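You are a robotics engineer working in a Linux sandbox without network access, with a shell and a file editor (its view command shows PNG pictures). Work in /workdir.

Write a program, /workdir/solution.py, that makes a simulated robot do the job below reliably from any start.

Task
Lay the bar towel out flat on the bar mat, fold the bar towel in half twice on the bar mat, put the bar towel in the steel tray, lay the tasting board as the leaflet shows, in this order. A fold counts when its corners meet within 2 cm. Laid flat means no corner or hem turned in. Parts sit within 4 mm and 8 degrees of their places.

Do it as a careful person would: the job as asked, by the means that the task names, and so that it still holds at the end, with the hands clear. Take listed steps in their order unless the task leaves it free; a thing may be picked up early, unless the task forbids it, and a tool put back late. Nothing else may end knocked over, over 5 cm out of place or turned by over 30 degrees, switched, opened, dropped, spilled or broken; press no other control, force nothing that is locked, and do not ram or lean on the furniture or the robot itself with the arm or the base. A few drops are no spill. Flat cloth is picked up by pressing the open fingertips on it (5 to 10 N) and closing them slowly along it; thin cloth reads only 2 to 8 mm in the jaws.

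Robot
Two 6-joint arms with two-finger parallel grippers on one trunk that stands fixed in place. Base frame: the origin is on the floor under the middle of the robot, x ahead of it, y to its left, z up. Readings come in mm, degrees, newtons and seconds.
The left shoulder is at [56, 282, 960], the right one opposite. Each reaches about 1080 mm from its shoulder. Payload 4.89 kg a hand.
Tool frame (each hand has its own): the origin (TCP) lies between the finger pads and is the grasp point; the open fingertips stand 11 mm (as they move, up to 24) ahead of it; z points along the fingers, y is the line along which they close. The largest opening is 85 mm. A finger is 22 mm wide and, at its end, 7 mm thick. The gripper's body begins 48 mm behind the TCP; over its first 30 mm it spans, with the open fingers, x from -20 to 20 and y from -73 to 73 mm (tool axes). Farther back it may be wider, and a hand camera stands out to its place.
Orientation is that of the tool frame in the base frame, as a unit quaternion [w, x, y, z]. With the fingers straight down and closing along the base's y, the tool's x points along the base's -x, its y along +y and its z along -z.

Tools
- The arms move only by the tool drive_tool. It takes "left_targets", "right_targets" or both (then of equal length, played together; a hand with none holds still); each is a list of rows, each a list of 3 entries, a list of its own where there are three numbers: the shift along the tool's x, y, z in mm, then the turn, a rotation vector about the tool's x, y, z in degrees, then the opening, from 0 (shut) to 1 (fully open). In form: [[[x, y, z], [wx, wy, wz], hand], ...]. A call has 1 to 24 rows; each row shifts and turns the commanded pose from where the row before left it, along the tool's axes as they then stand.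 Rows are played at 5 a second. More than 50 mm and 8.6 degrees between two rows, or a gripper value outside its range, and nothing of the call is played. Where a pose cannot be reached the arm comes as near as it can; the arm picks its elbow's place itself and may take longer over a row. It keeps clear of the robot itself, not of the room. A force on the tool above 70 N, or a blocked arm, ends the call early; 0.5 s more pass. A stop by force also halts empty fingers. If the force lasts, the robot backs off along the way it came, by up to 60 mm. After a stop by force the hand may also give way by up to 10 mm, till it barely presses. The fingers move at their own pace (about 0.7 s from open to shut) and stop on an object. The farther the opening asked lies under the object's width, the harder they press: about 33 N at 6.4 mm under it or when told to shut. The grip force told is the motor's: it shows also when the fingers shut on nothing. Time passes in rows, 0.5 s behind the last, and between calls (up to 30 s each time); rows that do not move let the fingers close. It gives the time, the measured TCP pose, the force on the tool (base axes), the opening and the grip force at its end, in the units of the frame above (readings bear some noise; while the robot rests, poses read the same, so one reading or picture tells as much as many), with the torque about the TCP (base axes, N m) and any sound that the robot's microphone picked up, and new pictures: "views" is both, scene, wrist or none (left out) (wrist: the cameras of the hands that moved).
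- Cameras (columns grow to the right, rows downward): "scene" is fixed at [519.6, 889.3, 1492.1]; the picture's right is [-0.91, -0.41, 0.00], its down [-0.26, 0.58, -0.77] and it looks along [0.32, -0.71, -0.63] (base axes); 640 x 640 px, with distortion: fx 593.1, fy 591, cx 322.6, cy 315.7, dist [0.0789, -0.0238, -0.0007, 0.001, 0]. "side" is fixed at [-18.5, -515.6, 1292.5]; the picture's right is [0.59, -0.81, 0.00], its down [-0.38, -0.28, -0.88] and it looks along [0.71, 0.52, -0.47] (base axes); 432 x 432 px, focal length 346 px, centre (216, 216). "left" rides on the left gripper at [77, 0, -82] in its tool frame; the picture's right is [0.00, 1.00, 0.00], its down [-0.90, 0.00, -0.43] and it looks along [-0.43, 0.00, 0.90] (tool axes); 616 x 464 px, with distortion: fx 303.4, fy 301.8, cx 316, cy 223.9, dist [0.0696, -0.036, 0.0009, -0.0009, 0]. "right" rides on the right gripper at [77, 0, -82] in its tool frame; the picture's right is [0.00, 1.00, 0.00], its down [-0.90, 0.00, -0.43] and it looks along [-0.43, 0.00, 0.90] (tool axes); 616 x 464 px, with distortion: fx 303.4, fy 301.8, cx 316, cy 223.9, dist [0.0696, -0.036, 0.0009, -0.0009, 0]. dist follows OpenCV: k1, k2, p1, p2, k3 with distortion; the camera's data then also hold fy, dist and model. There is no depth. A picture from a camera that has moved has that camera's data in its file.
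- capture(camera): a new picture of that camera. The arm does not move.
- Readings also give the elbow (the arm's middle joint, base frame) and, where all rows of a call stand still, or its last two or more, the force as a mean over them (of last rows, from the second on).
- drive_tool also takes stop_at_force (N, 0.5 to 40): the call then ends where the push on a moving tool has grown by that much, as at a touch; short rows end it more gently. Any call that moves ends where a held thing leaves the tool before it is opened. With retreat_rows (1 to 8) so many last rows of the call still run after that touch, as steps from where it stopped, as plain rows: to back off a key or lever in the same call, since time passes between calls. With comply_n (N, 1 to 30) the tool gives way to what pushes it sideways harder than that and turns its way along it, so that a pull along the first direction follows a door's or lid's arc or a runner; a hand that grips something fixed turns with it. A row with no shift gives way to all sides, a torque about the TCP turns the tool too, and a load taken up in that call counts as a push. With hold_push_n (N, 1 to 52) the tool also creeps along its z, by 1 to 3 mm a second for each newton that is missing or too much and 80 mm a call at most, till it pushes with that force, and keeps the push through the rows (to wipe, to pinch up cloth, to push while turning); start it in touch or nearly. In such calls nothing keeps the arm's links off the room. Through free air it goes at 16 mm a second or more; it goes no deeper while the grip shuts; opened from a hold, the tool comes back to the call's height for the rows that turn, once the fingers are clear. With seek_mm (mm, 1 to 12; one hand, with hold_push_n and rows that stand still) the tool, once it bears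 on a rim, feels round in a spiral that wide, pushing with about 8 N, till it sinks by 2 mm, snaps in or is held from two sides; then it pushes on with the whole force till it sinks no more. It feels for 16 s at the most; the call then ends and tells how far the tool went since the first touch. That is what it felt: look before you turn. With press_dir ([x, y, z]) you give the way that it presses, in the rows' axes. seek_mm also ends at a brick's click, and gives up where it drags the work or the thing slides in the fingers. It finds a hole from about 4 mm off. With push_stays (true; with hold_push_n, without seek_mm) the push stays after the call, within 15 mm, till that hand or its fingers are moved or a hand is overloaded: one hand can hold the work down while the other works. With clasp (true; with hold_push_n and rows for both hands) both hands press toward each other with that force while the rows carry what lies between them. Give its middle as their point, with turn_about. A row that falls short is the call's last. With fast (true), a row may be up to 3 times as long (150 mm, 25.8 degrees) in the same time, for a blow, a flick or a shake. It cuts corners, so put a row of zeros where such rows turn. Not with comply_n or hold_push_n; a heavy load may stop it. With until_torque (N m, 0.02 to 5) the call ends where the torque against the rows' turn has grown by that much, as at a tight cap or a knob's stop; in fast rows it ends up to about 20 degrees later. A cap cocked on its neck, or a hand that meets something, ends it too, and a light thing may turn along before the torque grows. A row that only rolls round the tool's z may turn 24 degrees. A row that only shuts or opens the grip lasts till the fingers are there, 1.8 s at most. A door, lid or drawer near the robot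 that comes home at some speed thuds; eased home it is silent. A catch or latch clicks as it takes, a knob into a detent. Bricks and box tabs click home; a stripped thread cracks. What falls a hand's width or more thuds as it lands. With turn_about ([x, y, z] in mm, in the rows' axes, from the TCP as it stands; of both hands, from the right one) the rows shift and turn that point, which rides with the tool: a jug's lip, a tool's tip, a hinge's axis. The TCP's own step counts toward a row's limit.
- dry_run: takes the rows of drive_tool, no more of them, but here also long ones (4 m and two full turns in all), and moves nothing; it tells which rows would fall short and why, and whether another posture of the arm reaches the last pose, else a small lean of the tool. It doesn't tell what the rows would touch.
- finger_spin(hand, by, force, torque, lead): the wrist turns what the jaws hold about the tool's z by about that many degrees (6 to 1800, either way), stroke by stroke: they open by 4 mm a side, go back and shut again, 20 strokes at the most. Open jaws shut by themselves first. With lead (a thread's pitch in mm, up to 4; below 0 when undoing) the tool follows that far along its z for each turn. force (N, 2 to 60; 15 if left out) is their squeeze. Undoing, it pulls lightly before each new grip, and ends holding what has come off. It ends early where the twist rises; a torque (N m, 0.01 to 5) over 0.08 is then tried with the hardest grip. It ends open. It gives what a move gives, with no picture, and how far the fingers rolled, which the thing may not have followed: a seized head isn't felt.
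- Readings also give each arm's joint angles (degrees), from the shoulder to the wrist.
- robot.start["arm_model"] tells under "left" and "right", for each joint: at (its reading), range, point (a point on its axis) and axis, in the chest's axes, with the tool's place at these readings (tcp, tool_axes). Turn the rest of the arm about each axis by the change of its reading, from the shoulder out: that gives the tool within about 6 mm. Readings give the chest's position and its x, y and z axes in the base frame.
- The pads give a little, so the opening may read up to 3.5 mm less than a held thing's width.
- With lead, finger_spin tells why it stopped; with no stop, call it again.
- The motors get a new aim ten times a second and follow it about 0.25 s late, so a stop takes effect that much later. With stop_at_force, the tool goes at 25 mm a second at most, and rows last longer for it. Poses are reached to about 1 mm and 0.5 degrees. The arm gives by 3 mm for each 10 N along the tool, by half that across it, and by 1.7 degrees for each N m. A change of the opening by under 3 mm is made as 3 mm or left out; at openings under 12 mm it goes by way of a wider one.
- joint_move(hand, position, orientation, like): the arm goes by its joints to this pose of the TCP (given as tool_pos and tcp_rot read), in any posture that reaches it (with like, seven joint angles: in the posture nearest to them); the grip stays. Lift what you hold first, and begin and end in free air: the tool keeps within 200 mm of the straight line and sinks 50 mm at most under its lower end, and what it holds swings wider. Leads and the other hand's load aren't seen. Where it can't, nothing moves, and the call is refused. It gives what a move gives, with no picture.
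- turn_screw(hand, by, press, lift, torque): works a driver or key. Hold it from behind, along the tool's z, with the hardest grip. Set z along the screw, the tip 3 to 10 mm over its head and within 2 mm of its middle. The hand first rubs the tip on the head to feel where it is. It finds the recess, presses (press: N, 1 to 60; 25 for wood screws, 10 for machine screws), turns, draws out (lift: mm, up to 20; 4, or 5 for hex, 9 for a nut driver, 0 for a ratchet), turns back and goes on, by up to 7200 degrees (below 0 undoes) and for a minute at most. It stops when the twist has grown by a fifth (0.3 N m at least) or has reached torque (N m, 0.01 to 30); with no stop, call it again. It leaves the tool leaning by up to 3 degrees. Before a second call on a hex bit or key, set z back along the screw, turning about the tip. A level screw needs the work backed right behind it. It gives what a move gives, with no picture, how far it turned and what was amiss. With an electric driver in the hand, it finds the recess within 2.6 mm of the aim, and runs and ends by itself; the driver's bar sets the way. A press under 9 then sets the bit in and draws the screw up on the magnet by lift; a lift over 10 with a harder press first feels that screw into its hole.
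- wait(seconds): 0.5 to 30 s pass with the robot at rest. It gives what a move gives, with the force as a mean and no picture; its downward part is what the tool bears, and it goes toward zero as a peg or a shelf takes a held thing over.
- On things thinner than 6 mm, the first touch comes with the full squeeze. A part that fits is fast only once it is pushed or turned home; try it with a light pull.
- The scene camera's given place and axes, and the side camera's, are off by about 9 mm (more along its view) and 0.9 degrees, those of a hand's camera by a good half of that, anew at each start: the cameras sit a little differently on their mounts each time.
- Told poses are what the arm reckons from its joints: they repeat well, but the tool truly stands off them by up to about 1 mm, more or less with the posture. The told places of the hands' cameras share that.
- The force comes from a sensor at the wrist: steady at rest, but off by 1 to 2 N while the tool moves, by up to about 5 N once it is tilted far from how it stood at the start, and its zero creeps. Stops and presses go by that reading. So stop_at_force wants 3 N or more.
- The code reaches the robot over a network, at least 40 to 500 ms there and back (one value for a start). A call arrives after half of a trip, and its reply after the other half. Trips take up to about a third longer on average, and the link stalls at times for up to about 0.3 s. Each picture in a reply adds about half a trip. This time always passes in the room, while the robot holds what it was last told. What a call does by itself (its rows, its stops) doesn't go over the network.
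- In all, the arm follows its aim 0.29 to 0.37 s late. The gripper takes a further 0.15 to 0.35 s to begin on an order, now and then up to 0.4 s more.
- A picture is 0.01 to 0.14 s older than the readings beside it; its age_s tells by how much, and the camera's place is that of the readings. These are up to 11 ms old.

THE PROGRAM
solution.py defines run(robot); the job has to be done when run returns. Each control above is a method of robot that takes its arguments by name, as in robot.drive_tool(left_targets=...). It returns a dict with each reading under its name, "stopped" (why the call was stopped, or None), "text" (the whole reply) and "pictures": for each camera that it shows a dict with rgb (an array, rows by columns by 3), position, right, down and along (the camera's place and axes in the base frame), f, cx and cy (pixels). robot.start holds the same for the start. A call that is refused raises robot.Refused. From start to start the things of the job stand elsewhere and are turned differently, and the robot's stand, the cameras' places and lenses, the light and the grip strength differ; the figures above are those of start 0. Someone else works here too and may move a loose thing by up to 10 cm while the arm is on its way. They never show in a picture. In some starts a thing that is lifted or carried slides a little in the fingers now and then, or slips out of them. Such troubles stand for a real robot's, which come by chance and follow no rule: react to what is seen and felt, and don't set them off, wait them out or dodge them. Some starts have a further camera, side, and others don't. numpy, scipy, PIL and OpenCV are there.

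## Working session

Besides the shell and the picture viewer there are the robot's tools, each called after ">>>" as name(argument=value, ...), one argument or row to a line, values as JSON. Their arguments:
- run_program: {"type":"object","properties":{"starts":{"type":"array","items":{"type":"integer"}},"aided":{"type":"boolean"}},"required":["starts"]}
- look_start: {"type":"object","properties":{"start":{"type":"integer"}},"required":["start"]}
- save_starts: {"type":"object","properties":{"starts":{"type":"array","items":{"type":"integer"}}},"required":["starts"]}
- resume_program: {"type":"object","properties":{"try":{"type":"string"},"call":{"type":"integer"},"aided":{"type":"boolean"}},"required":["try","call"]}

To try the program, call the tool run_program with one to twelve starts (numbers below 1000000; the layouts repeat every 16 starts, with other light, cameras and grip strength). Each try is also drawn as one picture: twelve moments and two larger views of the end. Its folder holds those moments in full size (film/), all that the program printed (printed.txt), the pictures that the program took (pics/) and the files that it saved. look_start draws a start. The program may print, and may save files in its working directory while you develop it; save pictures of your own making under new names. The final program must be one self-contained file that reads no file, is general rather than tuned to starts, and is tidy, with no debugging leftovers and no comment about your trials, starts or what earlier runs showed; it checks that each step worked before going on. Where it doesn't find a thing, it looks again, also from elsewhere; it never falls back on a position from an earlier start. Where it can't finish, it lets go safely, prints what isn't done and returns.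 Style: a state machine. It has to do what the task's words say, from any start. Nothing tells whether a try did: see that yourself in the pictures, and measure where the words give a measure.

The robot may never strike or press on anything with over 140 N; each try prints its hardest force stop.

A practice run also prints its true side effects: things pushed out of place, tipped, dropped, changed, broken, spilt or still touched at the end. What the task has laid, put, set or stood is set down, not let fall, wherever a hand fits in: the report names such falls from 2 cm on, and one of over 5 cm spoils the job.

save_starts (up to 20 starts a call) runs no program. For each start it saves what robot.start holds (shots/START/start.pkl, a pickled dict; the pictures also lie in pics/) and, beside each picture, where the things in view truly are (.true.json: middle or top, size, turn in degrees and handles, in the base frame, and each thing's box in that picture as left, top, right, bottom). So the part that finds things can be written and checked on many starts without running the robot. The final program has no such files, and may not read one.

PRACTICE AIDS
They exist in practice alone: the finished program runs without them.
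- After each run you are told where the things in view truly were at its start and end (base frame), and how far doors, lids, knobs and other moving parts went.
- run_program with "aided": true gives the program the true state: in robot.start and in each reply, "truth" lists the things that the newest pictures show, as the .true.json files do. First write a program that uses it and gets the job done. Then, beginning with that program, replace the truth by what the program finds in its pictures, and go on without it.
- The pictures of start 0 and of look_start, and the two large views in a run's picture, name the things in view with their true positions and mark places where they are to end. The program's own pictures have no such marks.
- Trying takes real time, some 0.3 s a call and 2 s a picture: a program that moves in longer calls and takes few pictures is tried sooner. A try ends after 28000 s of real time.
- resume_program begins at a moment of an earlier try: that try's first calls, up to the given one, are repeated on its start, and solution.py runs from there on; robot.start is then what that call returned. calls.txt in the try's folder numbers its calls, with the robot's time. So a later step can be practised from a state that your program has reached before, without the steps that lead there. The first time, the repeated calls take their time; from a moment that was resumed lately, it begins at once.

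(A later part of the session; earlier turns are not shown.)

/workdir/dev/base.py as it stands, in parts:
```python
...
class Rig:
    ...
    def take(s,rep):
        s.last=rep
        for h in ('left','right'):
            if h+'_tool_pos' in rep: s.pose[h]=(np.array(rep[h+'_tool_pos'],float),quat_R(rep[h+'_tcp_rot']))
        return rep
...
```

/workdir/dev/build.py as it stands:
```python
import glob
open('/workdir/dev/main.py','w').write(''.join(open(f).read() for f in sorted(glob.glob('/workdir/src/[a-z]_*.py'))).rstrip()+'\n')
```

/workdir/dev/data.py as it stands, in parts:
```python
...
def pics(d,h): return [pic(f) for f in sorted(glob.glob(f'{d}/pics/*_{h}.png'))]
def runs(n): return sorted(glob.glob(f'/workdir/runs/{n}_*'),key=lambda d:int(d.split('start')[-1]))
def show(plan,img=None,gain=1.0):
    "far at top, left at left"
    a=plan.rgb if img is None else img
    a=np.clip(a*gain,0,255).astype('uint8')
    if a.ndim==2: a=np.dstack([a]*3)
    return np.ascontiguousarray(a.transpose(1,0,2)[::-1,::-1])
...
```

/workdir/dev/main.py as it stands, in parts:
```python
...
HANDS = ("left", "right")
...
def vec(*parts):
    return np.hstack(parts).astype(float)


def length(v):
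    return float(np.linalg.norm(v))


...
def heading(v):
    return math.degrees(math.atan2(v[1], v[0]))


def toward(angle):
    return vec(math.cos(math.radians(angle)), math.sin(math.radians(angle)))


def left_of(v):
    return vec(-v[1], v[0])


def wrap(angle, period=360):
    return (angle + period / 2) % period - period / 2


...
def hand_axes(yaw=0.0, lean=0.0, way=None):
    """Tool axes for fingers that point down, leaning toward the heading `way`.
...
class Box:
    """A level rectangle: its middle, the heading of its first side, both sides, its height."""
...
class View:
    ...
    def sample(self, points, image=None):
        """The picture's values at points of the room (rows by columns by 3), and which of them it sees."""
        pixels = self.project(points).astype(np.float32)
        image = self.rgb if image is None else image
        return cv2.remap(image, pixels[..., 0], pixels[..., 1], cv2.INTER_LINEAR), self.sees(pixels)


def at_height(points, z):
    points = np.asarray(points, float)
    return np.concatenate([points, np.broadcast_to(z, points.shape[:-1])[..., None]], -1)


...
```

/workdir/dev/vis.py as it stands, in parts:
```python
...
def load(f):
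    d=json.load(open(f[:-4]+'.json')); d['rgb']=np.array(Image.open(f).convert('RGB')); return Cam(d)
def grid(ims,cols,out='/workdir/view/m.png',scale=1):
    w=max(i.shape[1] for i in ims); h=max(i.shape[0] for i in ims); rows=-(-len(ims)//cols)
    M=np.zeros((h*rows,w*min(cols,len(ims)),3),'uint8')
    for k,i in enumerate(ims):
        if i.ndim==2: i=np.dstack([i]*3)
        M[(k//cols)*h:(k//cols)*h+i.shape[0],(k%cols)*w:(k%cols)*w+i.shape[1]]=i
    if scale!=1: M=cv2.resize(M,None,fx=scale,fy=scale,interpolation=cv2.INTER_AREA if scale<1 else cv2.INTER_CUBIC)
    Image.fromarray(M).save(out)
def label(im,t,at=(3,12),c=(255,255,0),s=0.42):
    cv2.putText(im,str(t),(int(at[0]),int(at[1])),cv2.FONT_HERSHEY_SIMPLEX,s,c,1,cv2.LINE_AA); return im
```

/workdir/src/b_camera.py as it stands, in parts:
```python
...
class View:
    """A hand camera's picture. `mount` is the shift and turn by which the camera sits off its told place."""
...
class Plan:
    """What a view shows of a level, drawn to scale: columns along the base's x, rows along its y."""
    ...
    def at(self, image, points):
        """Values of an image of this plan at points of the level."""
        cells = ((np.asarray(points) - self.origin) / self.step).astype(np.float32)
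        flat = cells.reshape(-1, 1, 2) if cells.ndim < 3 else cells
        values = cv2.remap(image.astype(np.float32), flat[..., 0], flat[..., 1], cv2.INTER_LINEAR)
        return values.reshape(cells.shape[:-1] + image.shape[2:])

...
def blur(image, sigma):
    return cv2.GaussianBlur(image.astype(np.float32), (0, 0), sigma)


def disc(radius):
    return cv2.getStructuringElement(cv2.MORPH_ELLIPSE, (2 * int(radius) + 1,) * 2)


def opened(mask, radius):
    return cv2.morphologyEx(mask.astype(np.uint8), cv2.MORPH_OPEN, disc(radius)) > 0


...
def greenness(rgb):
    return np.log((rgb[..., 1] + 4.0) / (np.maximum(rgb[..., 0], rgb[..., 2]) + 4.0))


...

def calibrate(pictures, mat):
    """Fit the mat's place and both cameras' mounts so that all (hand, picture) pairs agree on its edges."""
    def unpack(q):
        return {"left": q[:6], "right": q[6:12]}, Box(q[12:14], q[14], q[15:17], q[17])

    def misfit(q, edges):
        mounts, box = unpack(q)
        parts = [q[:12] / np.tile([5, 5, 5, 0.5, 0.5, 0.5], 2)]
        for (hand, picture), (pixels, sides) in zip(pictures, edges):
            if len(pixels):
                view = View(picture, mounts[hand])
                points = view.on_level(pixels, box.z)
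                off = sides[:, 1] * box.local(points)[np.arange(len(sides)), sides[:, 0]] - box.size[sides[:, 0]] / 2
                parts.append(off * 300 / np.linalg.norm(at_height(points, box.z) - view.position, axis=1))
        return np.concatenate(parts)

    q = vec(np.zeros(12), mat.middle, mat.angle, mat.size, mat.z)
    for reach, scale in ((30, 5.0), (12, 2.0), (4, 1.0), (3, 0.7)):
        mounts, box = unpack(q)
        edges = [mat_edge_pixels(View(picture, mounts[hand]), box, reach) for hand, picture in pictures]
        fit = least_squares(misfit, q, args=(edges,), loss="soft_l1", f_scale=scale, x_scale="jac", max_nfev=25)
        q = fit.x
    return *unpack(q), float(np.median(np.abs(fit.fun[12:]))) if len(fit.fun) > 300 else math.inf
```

```bash
cd /workdir && python3 - <<'EOF'
import pickle,numpy as np
s=pickle.load(open('shots/0/start.pkl','rb'))
m=s['arm_model']['left']
for p,a in zip(m['point'],m['axis']): print(p,a)
print(m['tcp'])
EOF
python3 - <<'EOF'
import re
p='/workdir/src/b_camera.py'; s=open(p).read()
s=s.replace('''def calibrate(pictures, mat):
    """Fit the mat's place and both cameras' mounts so that all (hand, picture) pairs agree on its edges."""
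    def unpack(q):
        return {"left": q[:6], "right": q[6:12]}, Box(q[12:14], q[14], q[15:17], q[17])
''','''def calibrate(pictures, mat, touched):
    """Fit the mat's place and both cameras' mounts so that all (hand, picture) pairs agree on its edges.

    The mat's height is fitted too, unless it has been `touched`.
    """
    def unpack(q):
        return {"left": q[:6], "right": q[6:12]}, Box(q[12:14], q[14], q[15:17], mat.z if touched else q[17])
''')
s=s.replace('''parts = [q[:12] / np.tile([5, 5, 5, 0.5, 0.5, 0.5], 2)]''','''parts = [q[:12] / np.tile([5, 5, 8, 0.5, 0.5, 0.5], 2), (q[17:] - mat.z) / 100]''').replace('fit.fun[12:]','fit.fun[13:]')
open(p,'w').write(s)
EOF
cat > src/c_arms.py <<'EOF'
# ---------------------------------------------------------------- arms

TIP = 24.0              # the shut fingertips stand this far ahead of the TCP
WIDEST = 85.0
WRIST = 274.0           # the wrist lies this far behind the fingertips
REACH = 908.0           # and at most this far from the shoulder
ROWS_A_CALL = 24


@dataclass
class To:
    """A waypoint for a hand's fingertips; what is left out stays as it is."""
    tip: np.ndarray = None
    axes: np.ndarray = None
    gap: float = None
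    by: tuple = (0, 0, 0)
    rows: int = 1
    step: float = 45.0


class Arms:
    def __init__(self, robot):
        self.robot = robot
        self.reply = robot.start
        self.gap = {hand: min(robot.start[hand + "_opening"], WIDEST) for hand in HANDS}
        self.mounts = {hand: np.zeros(6) for hand in HANDS}
        chest, chest_axes = vec(robot.start["chest position"]), np.array(robot.start["chest axes"])
        self.shoulder = {}
        for hand in HANDS:
            joints = chest + np.array(robot.start["arm_model"][hand]["point"]) @ chest_axes
            self.shoulder[hand] = vec(joints[0, :2], joints[1, 2])

    def axes(self, hand):
        w, x, y, z = self.reply[hand + "_tcp_rot"]
        return Rotation.from_quat([x, y, z, w]).as_matrix()

    def tip(self, hand):
        return vec(self.reply[hand + "_tool_pos"]) + TIP * self.axes(hand)[:, 2]

    def opening(self, hand):
        return self.reply[hand + "_opening"]

    def force(self, hand):
        return vec(self.reply[hand + "_ft_force"])

    def holds(self, hand):
        return self.gap[hand] < self.opening(hand) - 0.6

    def reaches(self, hand, tip, axes):
        return length(vec(tip) - WRIST * axes[:, 2] - self.shoulder[hand]) < REACH

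    def leaning(self, hand, tip, yaw=0.0, least=0.0):
        """Axes at this yaw that lean just enough to reach the tip, with both fingertips level; or None."""
        outward = toward(yaw) @ (vec(tip) - self.shoulder[hand])[:2]
        for lean in np.arange(least, 36, 3.0):
            axes = hand_axes(yaw, math.copysign(lean, outward))
            if self.reaches(hand, tip, axes):
                return axes
        return None

    def rows_for(self, paths):
        """The rows that take each hand through its waypoints, all hands in step, and where they end."""
        state = {hand: (self.tip(hand), self.axes(hand), self.gap[hand]) for hand in paths}
        rows = {hand: [] for hand in paths}
        for waypoints in itertools.zip_longest(*paths.values(), fillvalue=To()):
            count, legs = 1, {}
            for hand, goal in zip(paths, waypoints):
                tip, axes, gap = state[hand]
                state[hand] = ((tip if goal.tip is None else vec(goal.tip)) + goal.by,
                               axes if goal.axes is None else goal.axes, gap if goal.gap is None else goal.gap)
                shift = state[hand][0] - tip - TIP * (state[hand][1] - axes)[:, 2]
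                spin = Rotation.from_matrix(axes.T @ state[hand][1]).as_rotvec(degrees=True)
                legs[hand] = (axes, gap, shift, spin)
                count = max(count, goal.rows, math.ceil(length(shift) / goal.step), math.ceil(length(spin) / 8.4))
            for (hand, (axes, gap, shift, spin)), i in itertools.product(legs.items(), range(count)):
                now = axes @ Rotation.from_rotvec(spin * i / count, degrees=True).as_matrix()
                opening = (gap + (state[hand][2] - gap) * (i + 1) / count) / WIDEST
                rows[hand].append([(shift @ now / count).tolist(), (spin / count).tolist(),
                                   float(np.clip(opening, 0, 1))])
        return rows, state

    def move(self, paths, look=False, **options):
        """Play {hand: waypoints}. True unless the move was stopped or fell short."""
        rows, ends = self.rows_for({hand: [way] if isinstance(way, To) else way for hand, way in paths.items()})
        total = len(next(iter(rows.values())))
        for first in range(0, total, ROWS_A_CALL):
            part = {hand + "_targets": rows[hand][first:first + ROWS_A_CALL] for hand in rows}
            views = "wrist" if look and first + ROWS_A_CALL >= total else "none"
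            self.reply = self.robot.drive_tool(views=views, **part, **options)
            for hand in rows:
                self.gap[hand] = part[hand + "_targets"][-1][2] * WIDEST
            if self.reply["stopped"]:
                return False
        return "hold_push_n" in options or all(length(self.tip(hand) - ends[hand][0]) < 10 for hand in rows)

    def picture(self, hand):
        shown = self.reply.get("pictures") or {}
        return shown[hand] if hand in shown else self.robot.capture(camera=hand)["pictures"][hand]

    def view(self, hand):
        return View(self.picture(hand), self.mounts[hand])

    def look(self, poses):
        """Take empty hands to {hand: (tip, axes)}, open them and give their views."""
        for _ in range(3):
            if self.move({hand: [To(tip, axes, WIDEST), To()] for hand, (tip, axes) in poses.items()}, look=True):
                break
        return [self.view(hand) for hand in poses]


EOF
cat > src/d_towel_sight.py <<'EOF'
# ---------------------------------------------------------------- seeing the towel

TOWEL_SIZE = vec(330, 250)


@dataclass
class Corner:
    """A point of the towel's outline at which it turns outward."""
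    point: np.ndarray       # where the two sides meet
    tip: np.ndarray         # the nearest point of the cloth
    sides: tuple            # the directions of the two sides, away from it
    angle: float
    clean: float            # from 0 to 1: how much it looks like a bare, square corner of one layer


class Towel:
    """The towel seen from above: the green that all views agree on."""

    def __init__(self, views, middle, reach, z):
        plans = [Plan(view, middle, reach, z) for view in views]
        self.plan = plans[0]
        greens = [plan.rgb[..., 1] - (plan.rgb[..., 0] + plan.rgb[..., 2]) / 2 for plan in plans]
        agreed, seen = np.ones(self.plan.seen.shape, bool), np.zeros(self.plan.seen.shape, bool)
        for plan, green in zip(plans, greens):
            surely = opened(greenness(blur(plan.rgb, 1.5)) > 0.27, 4)
            level = blur(green * surely, 5) / np.maximum(blur(surely, 5), 1e-3)
            near = cv2.dilate(surely.astype(np.uint8), disc(8)) > 0
            agreed &= (near & (blur(green, 0.7) > 0.45 * level) & (greenness(plan.rgb) > 0.08)) | surely | ~plan.seen
            seen |= plan.seen
        outline = self.plan.outline(opened(agreed & seen, 1))
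        self.found = outline is not None and cv2.contourArea(outline.astype(np.float32)) > 3000
        if not self.found:
            return
        self.mask = cv2.fillPoly(np.zeros(seen.shape, np.uint8), [(outline - self.plan.origin).round().astype(int)], 1)
        self.area = float(self.mask.sum())
        self.middle = self.plan.points[self.mask > 0].mean(0)
        self.whole = not (cv2.dilate(np.pad(self.mask, 1), disc(2)) > 0)[~np.pad(seen, 1)].any()
        self.depth = cv2.distanceTransform(self.mask, cv2.DIST_L2, 5)
        slopes = [np.hypot(*np.gradient(blur(np.log(plan.rgb[..., 1] + 8), 2))) * plan.seen for plan in plans]
        self.creases = np.max(slopes, 0) * (self.depth > 6)
        self.outline = self.resampled(outline)
        self.corners = self.find_corners()

    @staticmethod
    def resampled(outline):
        """The outline, smoothed, with a point every millimetre."""
        ring = gaussian_filter1d(outline, 1.2, axis=0, mode="wrap")
        ring = np.vstack([ring, ring[:1]])
        run = vec(0, np.cumsum(np.linalg.norm(np.diff(ring, axis=0), axis=1)))
        return np.column_stack([np.interp(np.arange(run[-1]), run, ring[:, axis]) for axis in (0, 1)])

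    def find_corners(self):
        ring = self.outline
        before, after = ring - np.roll(ring, 24, 0), np.roll(ring, -24, 0) - ring
        bend = wrap(np.degrees(np.arctan2(after[:, 1], after[:, 0]) - np.arctan2(before[:, 1], before[:, 0])))
        bend = gaussian_filter1d(bend, 2, mode="wrap")
        peaks = (bend > 38) & (bend >= np.max([np.roll(bend, k) for k in range(-22, 23)], 0))
        return [self.corner_at(i) for i in np.flatnonzero(peaks)]

    def corner_at(self, index):
        lines, crooked = [], 0.0
        for way in (1, -1):
            side = self.outline.take(index + way * np.arange(16, 60), 0, mode="wrap")
            direction = np.linalg.svd(side - side.mean(0))[2][0]
            direction *= np.sign(direction @ (side[-1] - side[0]))
            lines.append((side.mean(0), direction))
            crooked = max(crooked, float(np.std((side - side.mean(0)) @ left_of(direction))))
        (a, u), (b, v) = lines
        angle = (heading(v) - heading(u)) % 360
        tip = point = self.outline[index]
        if 45 < angle < 135:
            meeting = a + u * np.linalg.solve(np.column_stack([u, -v]), b - a)[0]
            if length(meeting - tip) < 25:
                point = meeting
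                tip = self.outline[np.linalg.norm(self.outline - point, axis=1).argmin()]
        near = (np.linalg.norm(self.plan.points - tip, axis=2) < 55) & (self.depth > 6)
        creased = np.percentile(self.creases[near], 95) if near.any() else 1.0
        flaws = vec((angle - 90) / 18, crooked / 1.5, length(point - tip) / 9, creased / 0.022)
        return Corner(point, tip, (u, v), angle, float(np.exp(-flaws @ flaws / 2)))

    def inside(self, points):
        """How far within the outline the points lie."""
        return self.plan.at(self.depth, points)


EOF
python3 dev/build.py; cd dev; cat > t_tow.py <<'EOF'
from main import *; from data import *; import time
def draw(t,title='',gain=1.3):
    im=show(t.plan,gain=gain)
    if t.found:
        for p in t.outline[::3]: cv2.circle(im,px(t.plan,p),0,(255,0,255))
        for c in t.corners:
            cv2.circle(im,px(t.plan,c.point),3,(255,0,0),1); q=px(t.plan,c.tip); label(im,f'{c.angle:.0f} {c.clean:.2f}',(q[0]-25,q[1]-6),(255,255,255),0.5)
    return label(im,title,s=0.5)
if __name__=='__main__':
    ims=[]
    for d in runs('005')[:8]:
        good=[View(p) for p in pics(d,'right')[1:]]
        good=[c for c in good if 1100<c.position[2]<1160 and c.position[0]<700 and abs(c.axes[2][2]+0.9)<0.02]
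        for c in good[:2]:
            t=Towel([c],(790,-10),(200,250),745); ims.append(draw(t,d[-7:]))
    for d in runs('009')[:4]:
        R=pics(d,'right')[1:6]; L=pics(d,'left')[1:6]
        mo,b,e=calibrate([('left',p) for p in L]+[('right',p) for p in R],Box(vec(800,-10),0,vec(370,430),744),True)
        t=Towel([View(R[i],mo['right']) for i in (1,3)],(900,-330),(200,250),741); ims.append(draw(t,d[-7:]))
    grid(ims,4,scale=0.78)
EOF
python3 t_tow.py
```

```text
[60.0, 420.0, 0.0] [0.0, 0.0, -1.0]
[56.4, 282.0, 0.0] [0.0262, 0.9997, 0.0]
[56.4, 282.0, 0.0] [0.0, 0.0, 0.0]
[104.3, 411.8, 422.7] [0.0262, 0.9997, 0.0]
[478.6, 402.0, 306.4] [-0.0262, -0.9997, 0.0]
[475.2, 275.1, 306.3] [0.9997, -0.0262, 0.0002]
[575.2, 272.5, 206.4] [-0.0002, 0.0, 1.0]
[575.3, 272.5, 64.3]
```

View /workdir/view/m.png

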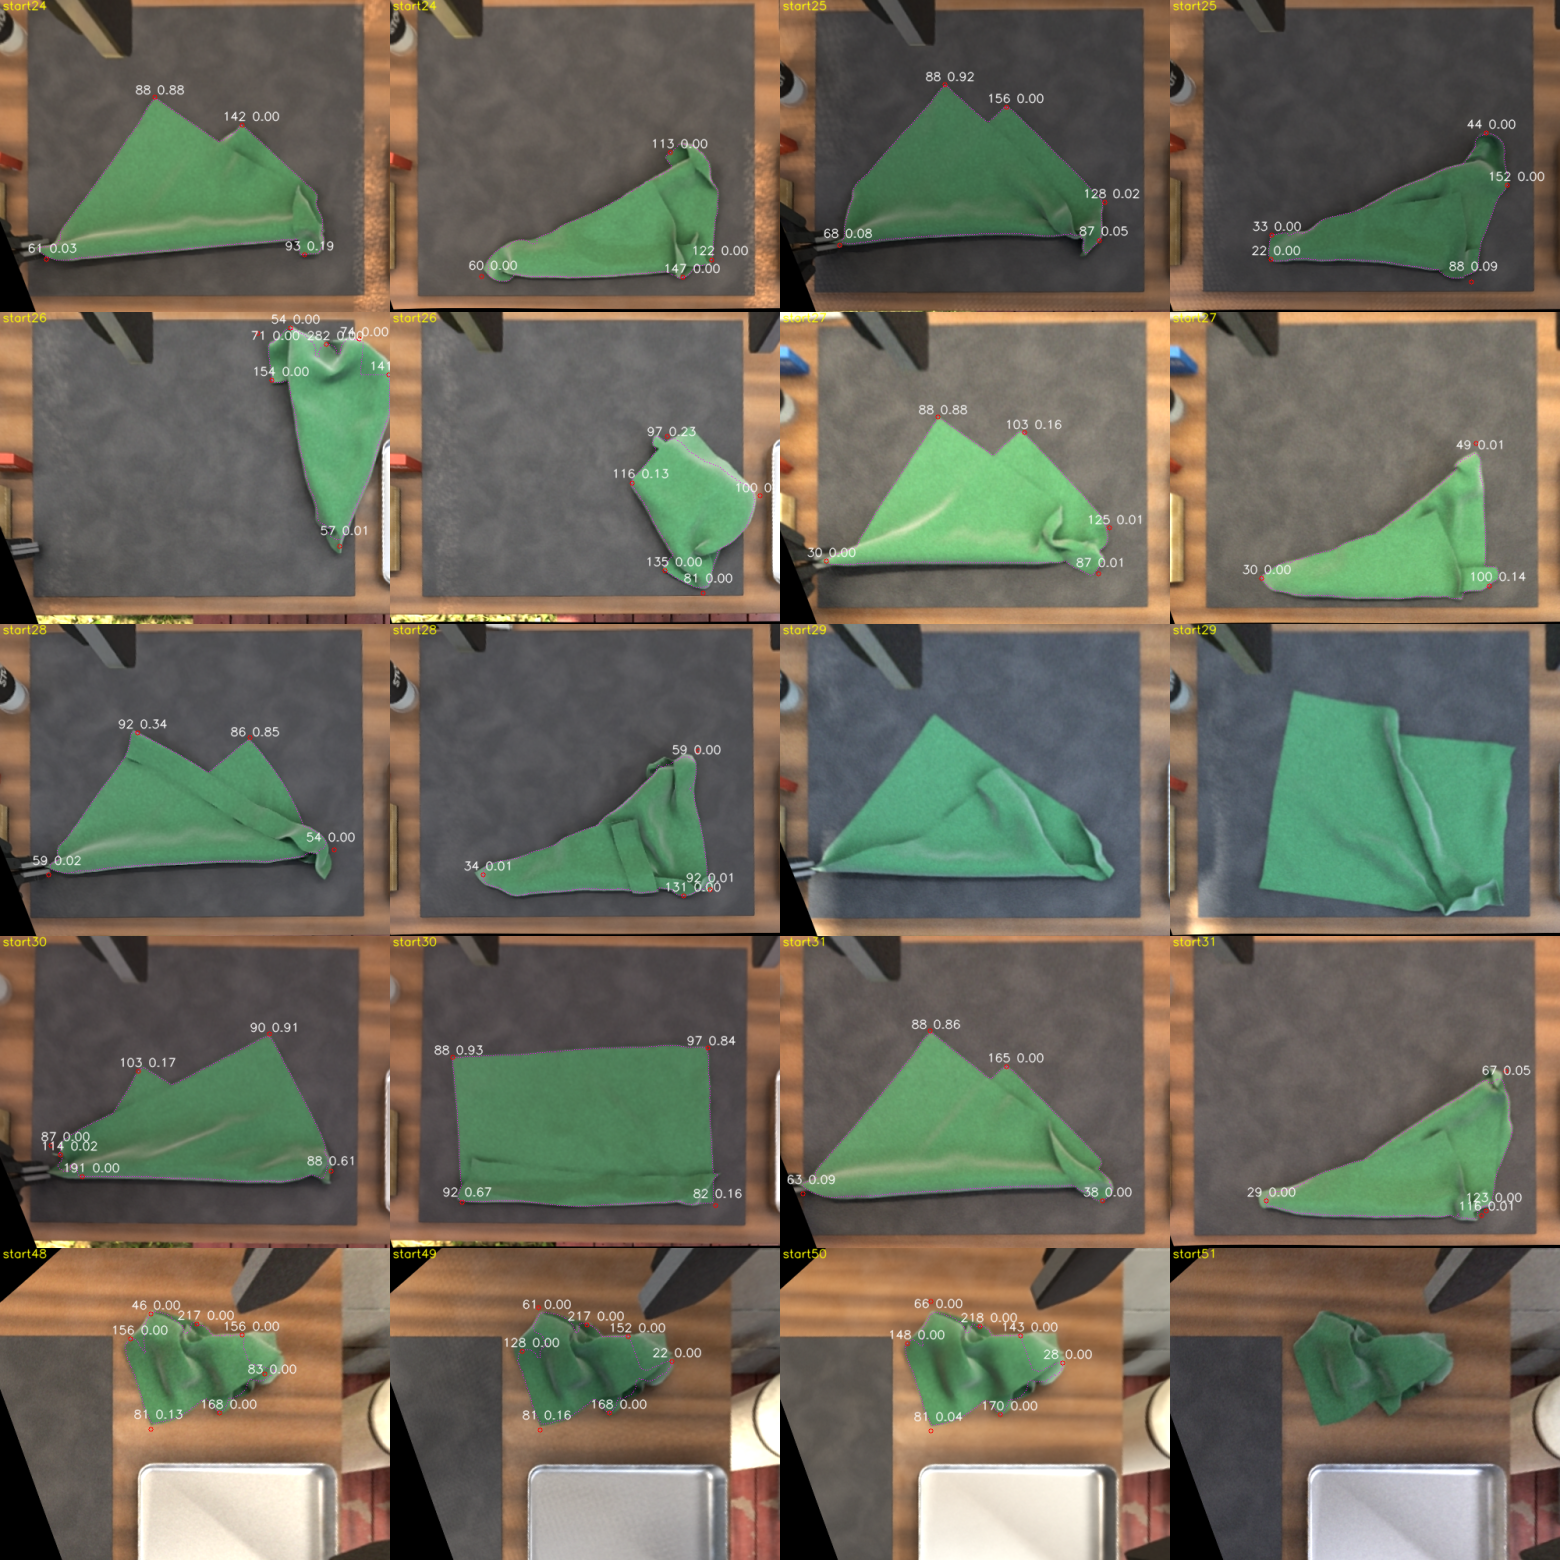

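```bash
cd /workdir/dev; cat > t_col.py <<'EOF'
from main import *; from data import *
np.set_printoptions(precision=2)
def col(v,pts,z):
    c,s=v.sample(at_height(np.array(pts,float)[None],z),blur(v.rgb,1.5)); return np.median(c[0],0)
ch=lambda c: np.log(c[1]/c[[0,2]])
for d in sorted(glob.glob('/workdir/shots/*'))[:0]+runs('009'):
    R=pics(d,'right')[1:6]; o=[]
    for i in (0,2,3):
        v=View(R[i]); mat=col(v,[(x,y) for x in range(720,900,20) for y in (-180,-150,-120)],744); tw=col(v,[(x,y) for x in (900,910,920) for y in (-280,-290,-300)],748); wood=col(v,[(850,y) for y in range(-400,-250,10)],740)
        o+=['|',mat.round().astype(int),ch(mat),ch(tw)-ch(mat),ch(wood)-ch(mat)] if i!=3 else ['|',mat.round().astype(int)]
    print(d[-2:],*o)
EOF
python3 t_col.py
```

```text
48 | [69 64 60] [-0.07  0.07] [0.52 0.33] [-0.26  0.31] | [66 61 57] [-0.07  0.07] [0.52 0.33] [-0.22  0.24] | [70 65 61]
49 | [64 63 62] [-0.02  0.01] [0.49 0.31] [-0.27  0.31] | [66 64 64] [-0.02  0.  ] [0.54 0.35] [-0.22  0.22] | [67 66 65]
50 | [73 69 64] [-0.05  0.07] [0.56 0.34] [-0.26  0.28] | [84 80 75] [-0.05  0.06] [0.5  0.31] [-0.2   0.24] | [78 74 70]
51 | [47 47 50] [-0.01 -0.07] [0.48 0.33] [-0.12  0.11] | [49 49 53] [ 0.   -0.07] [0.53 0.35] [-0.24  0.25] | [53 53 58]
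52 | [67 65 65] [-0.03  0.  ] [0.48 0.34] [-0.27  0.32] | [77 76 76] [-0.01 -0.01] [0.52 0.38] [-0.25  0.26] | [71 69 69]
53 | [51 49 49] [-0.05  0.01] [0.55 0.33] [-0.27  0.34] | [52 51 50] [-0.03  0.01] [0.49 0.3 ] [-0.25  0.26] | [58 57 56]
54 | [51 48 47] [-0.05  0.04] [0.46 0.36] [-0.26  0.3 ] | [55 52 51] [-0.05  0.03] [0.51 0.35] [-0.22  0.23] | [52 49 48]
55 | [80 74 66] [-0.07  0.11] [0.56 0.35] [-0.24  0.29] | [89 83 75] [-0.07  0.1 ] [0.53 0.35] [-0.19  0.22] | [98 92 82]
56 | [78 72 67] [-0.09  0.07] [0.47 0.34] [-0.25  0.29] | [69 63 59] [-0.09  0.07] [0.54 0.34] [-0.21  0.23] | [73 66 61]
57 | [48 49 51] [ 0.01 -0.03] [0.51 0.31] [-0.28  0.3 ] | [56 57 59] [ 0.02 -0.04] [0.52 0.33] [-0.24  0.23] | [52 53 55]
```

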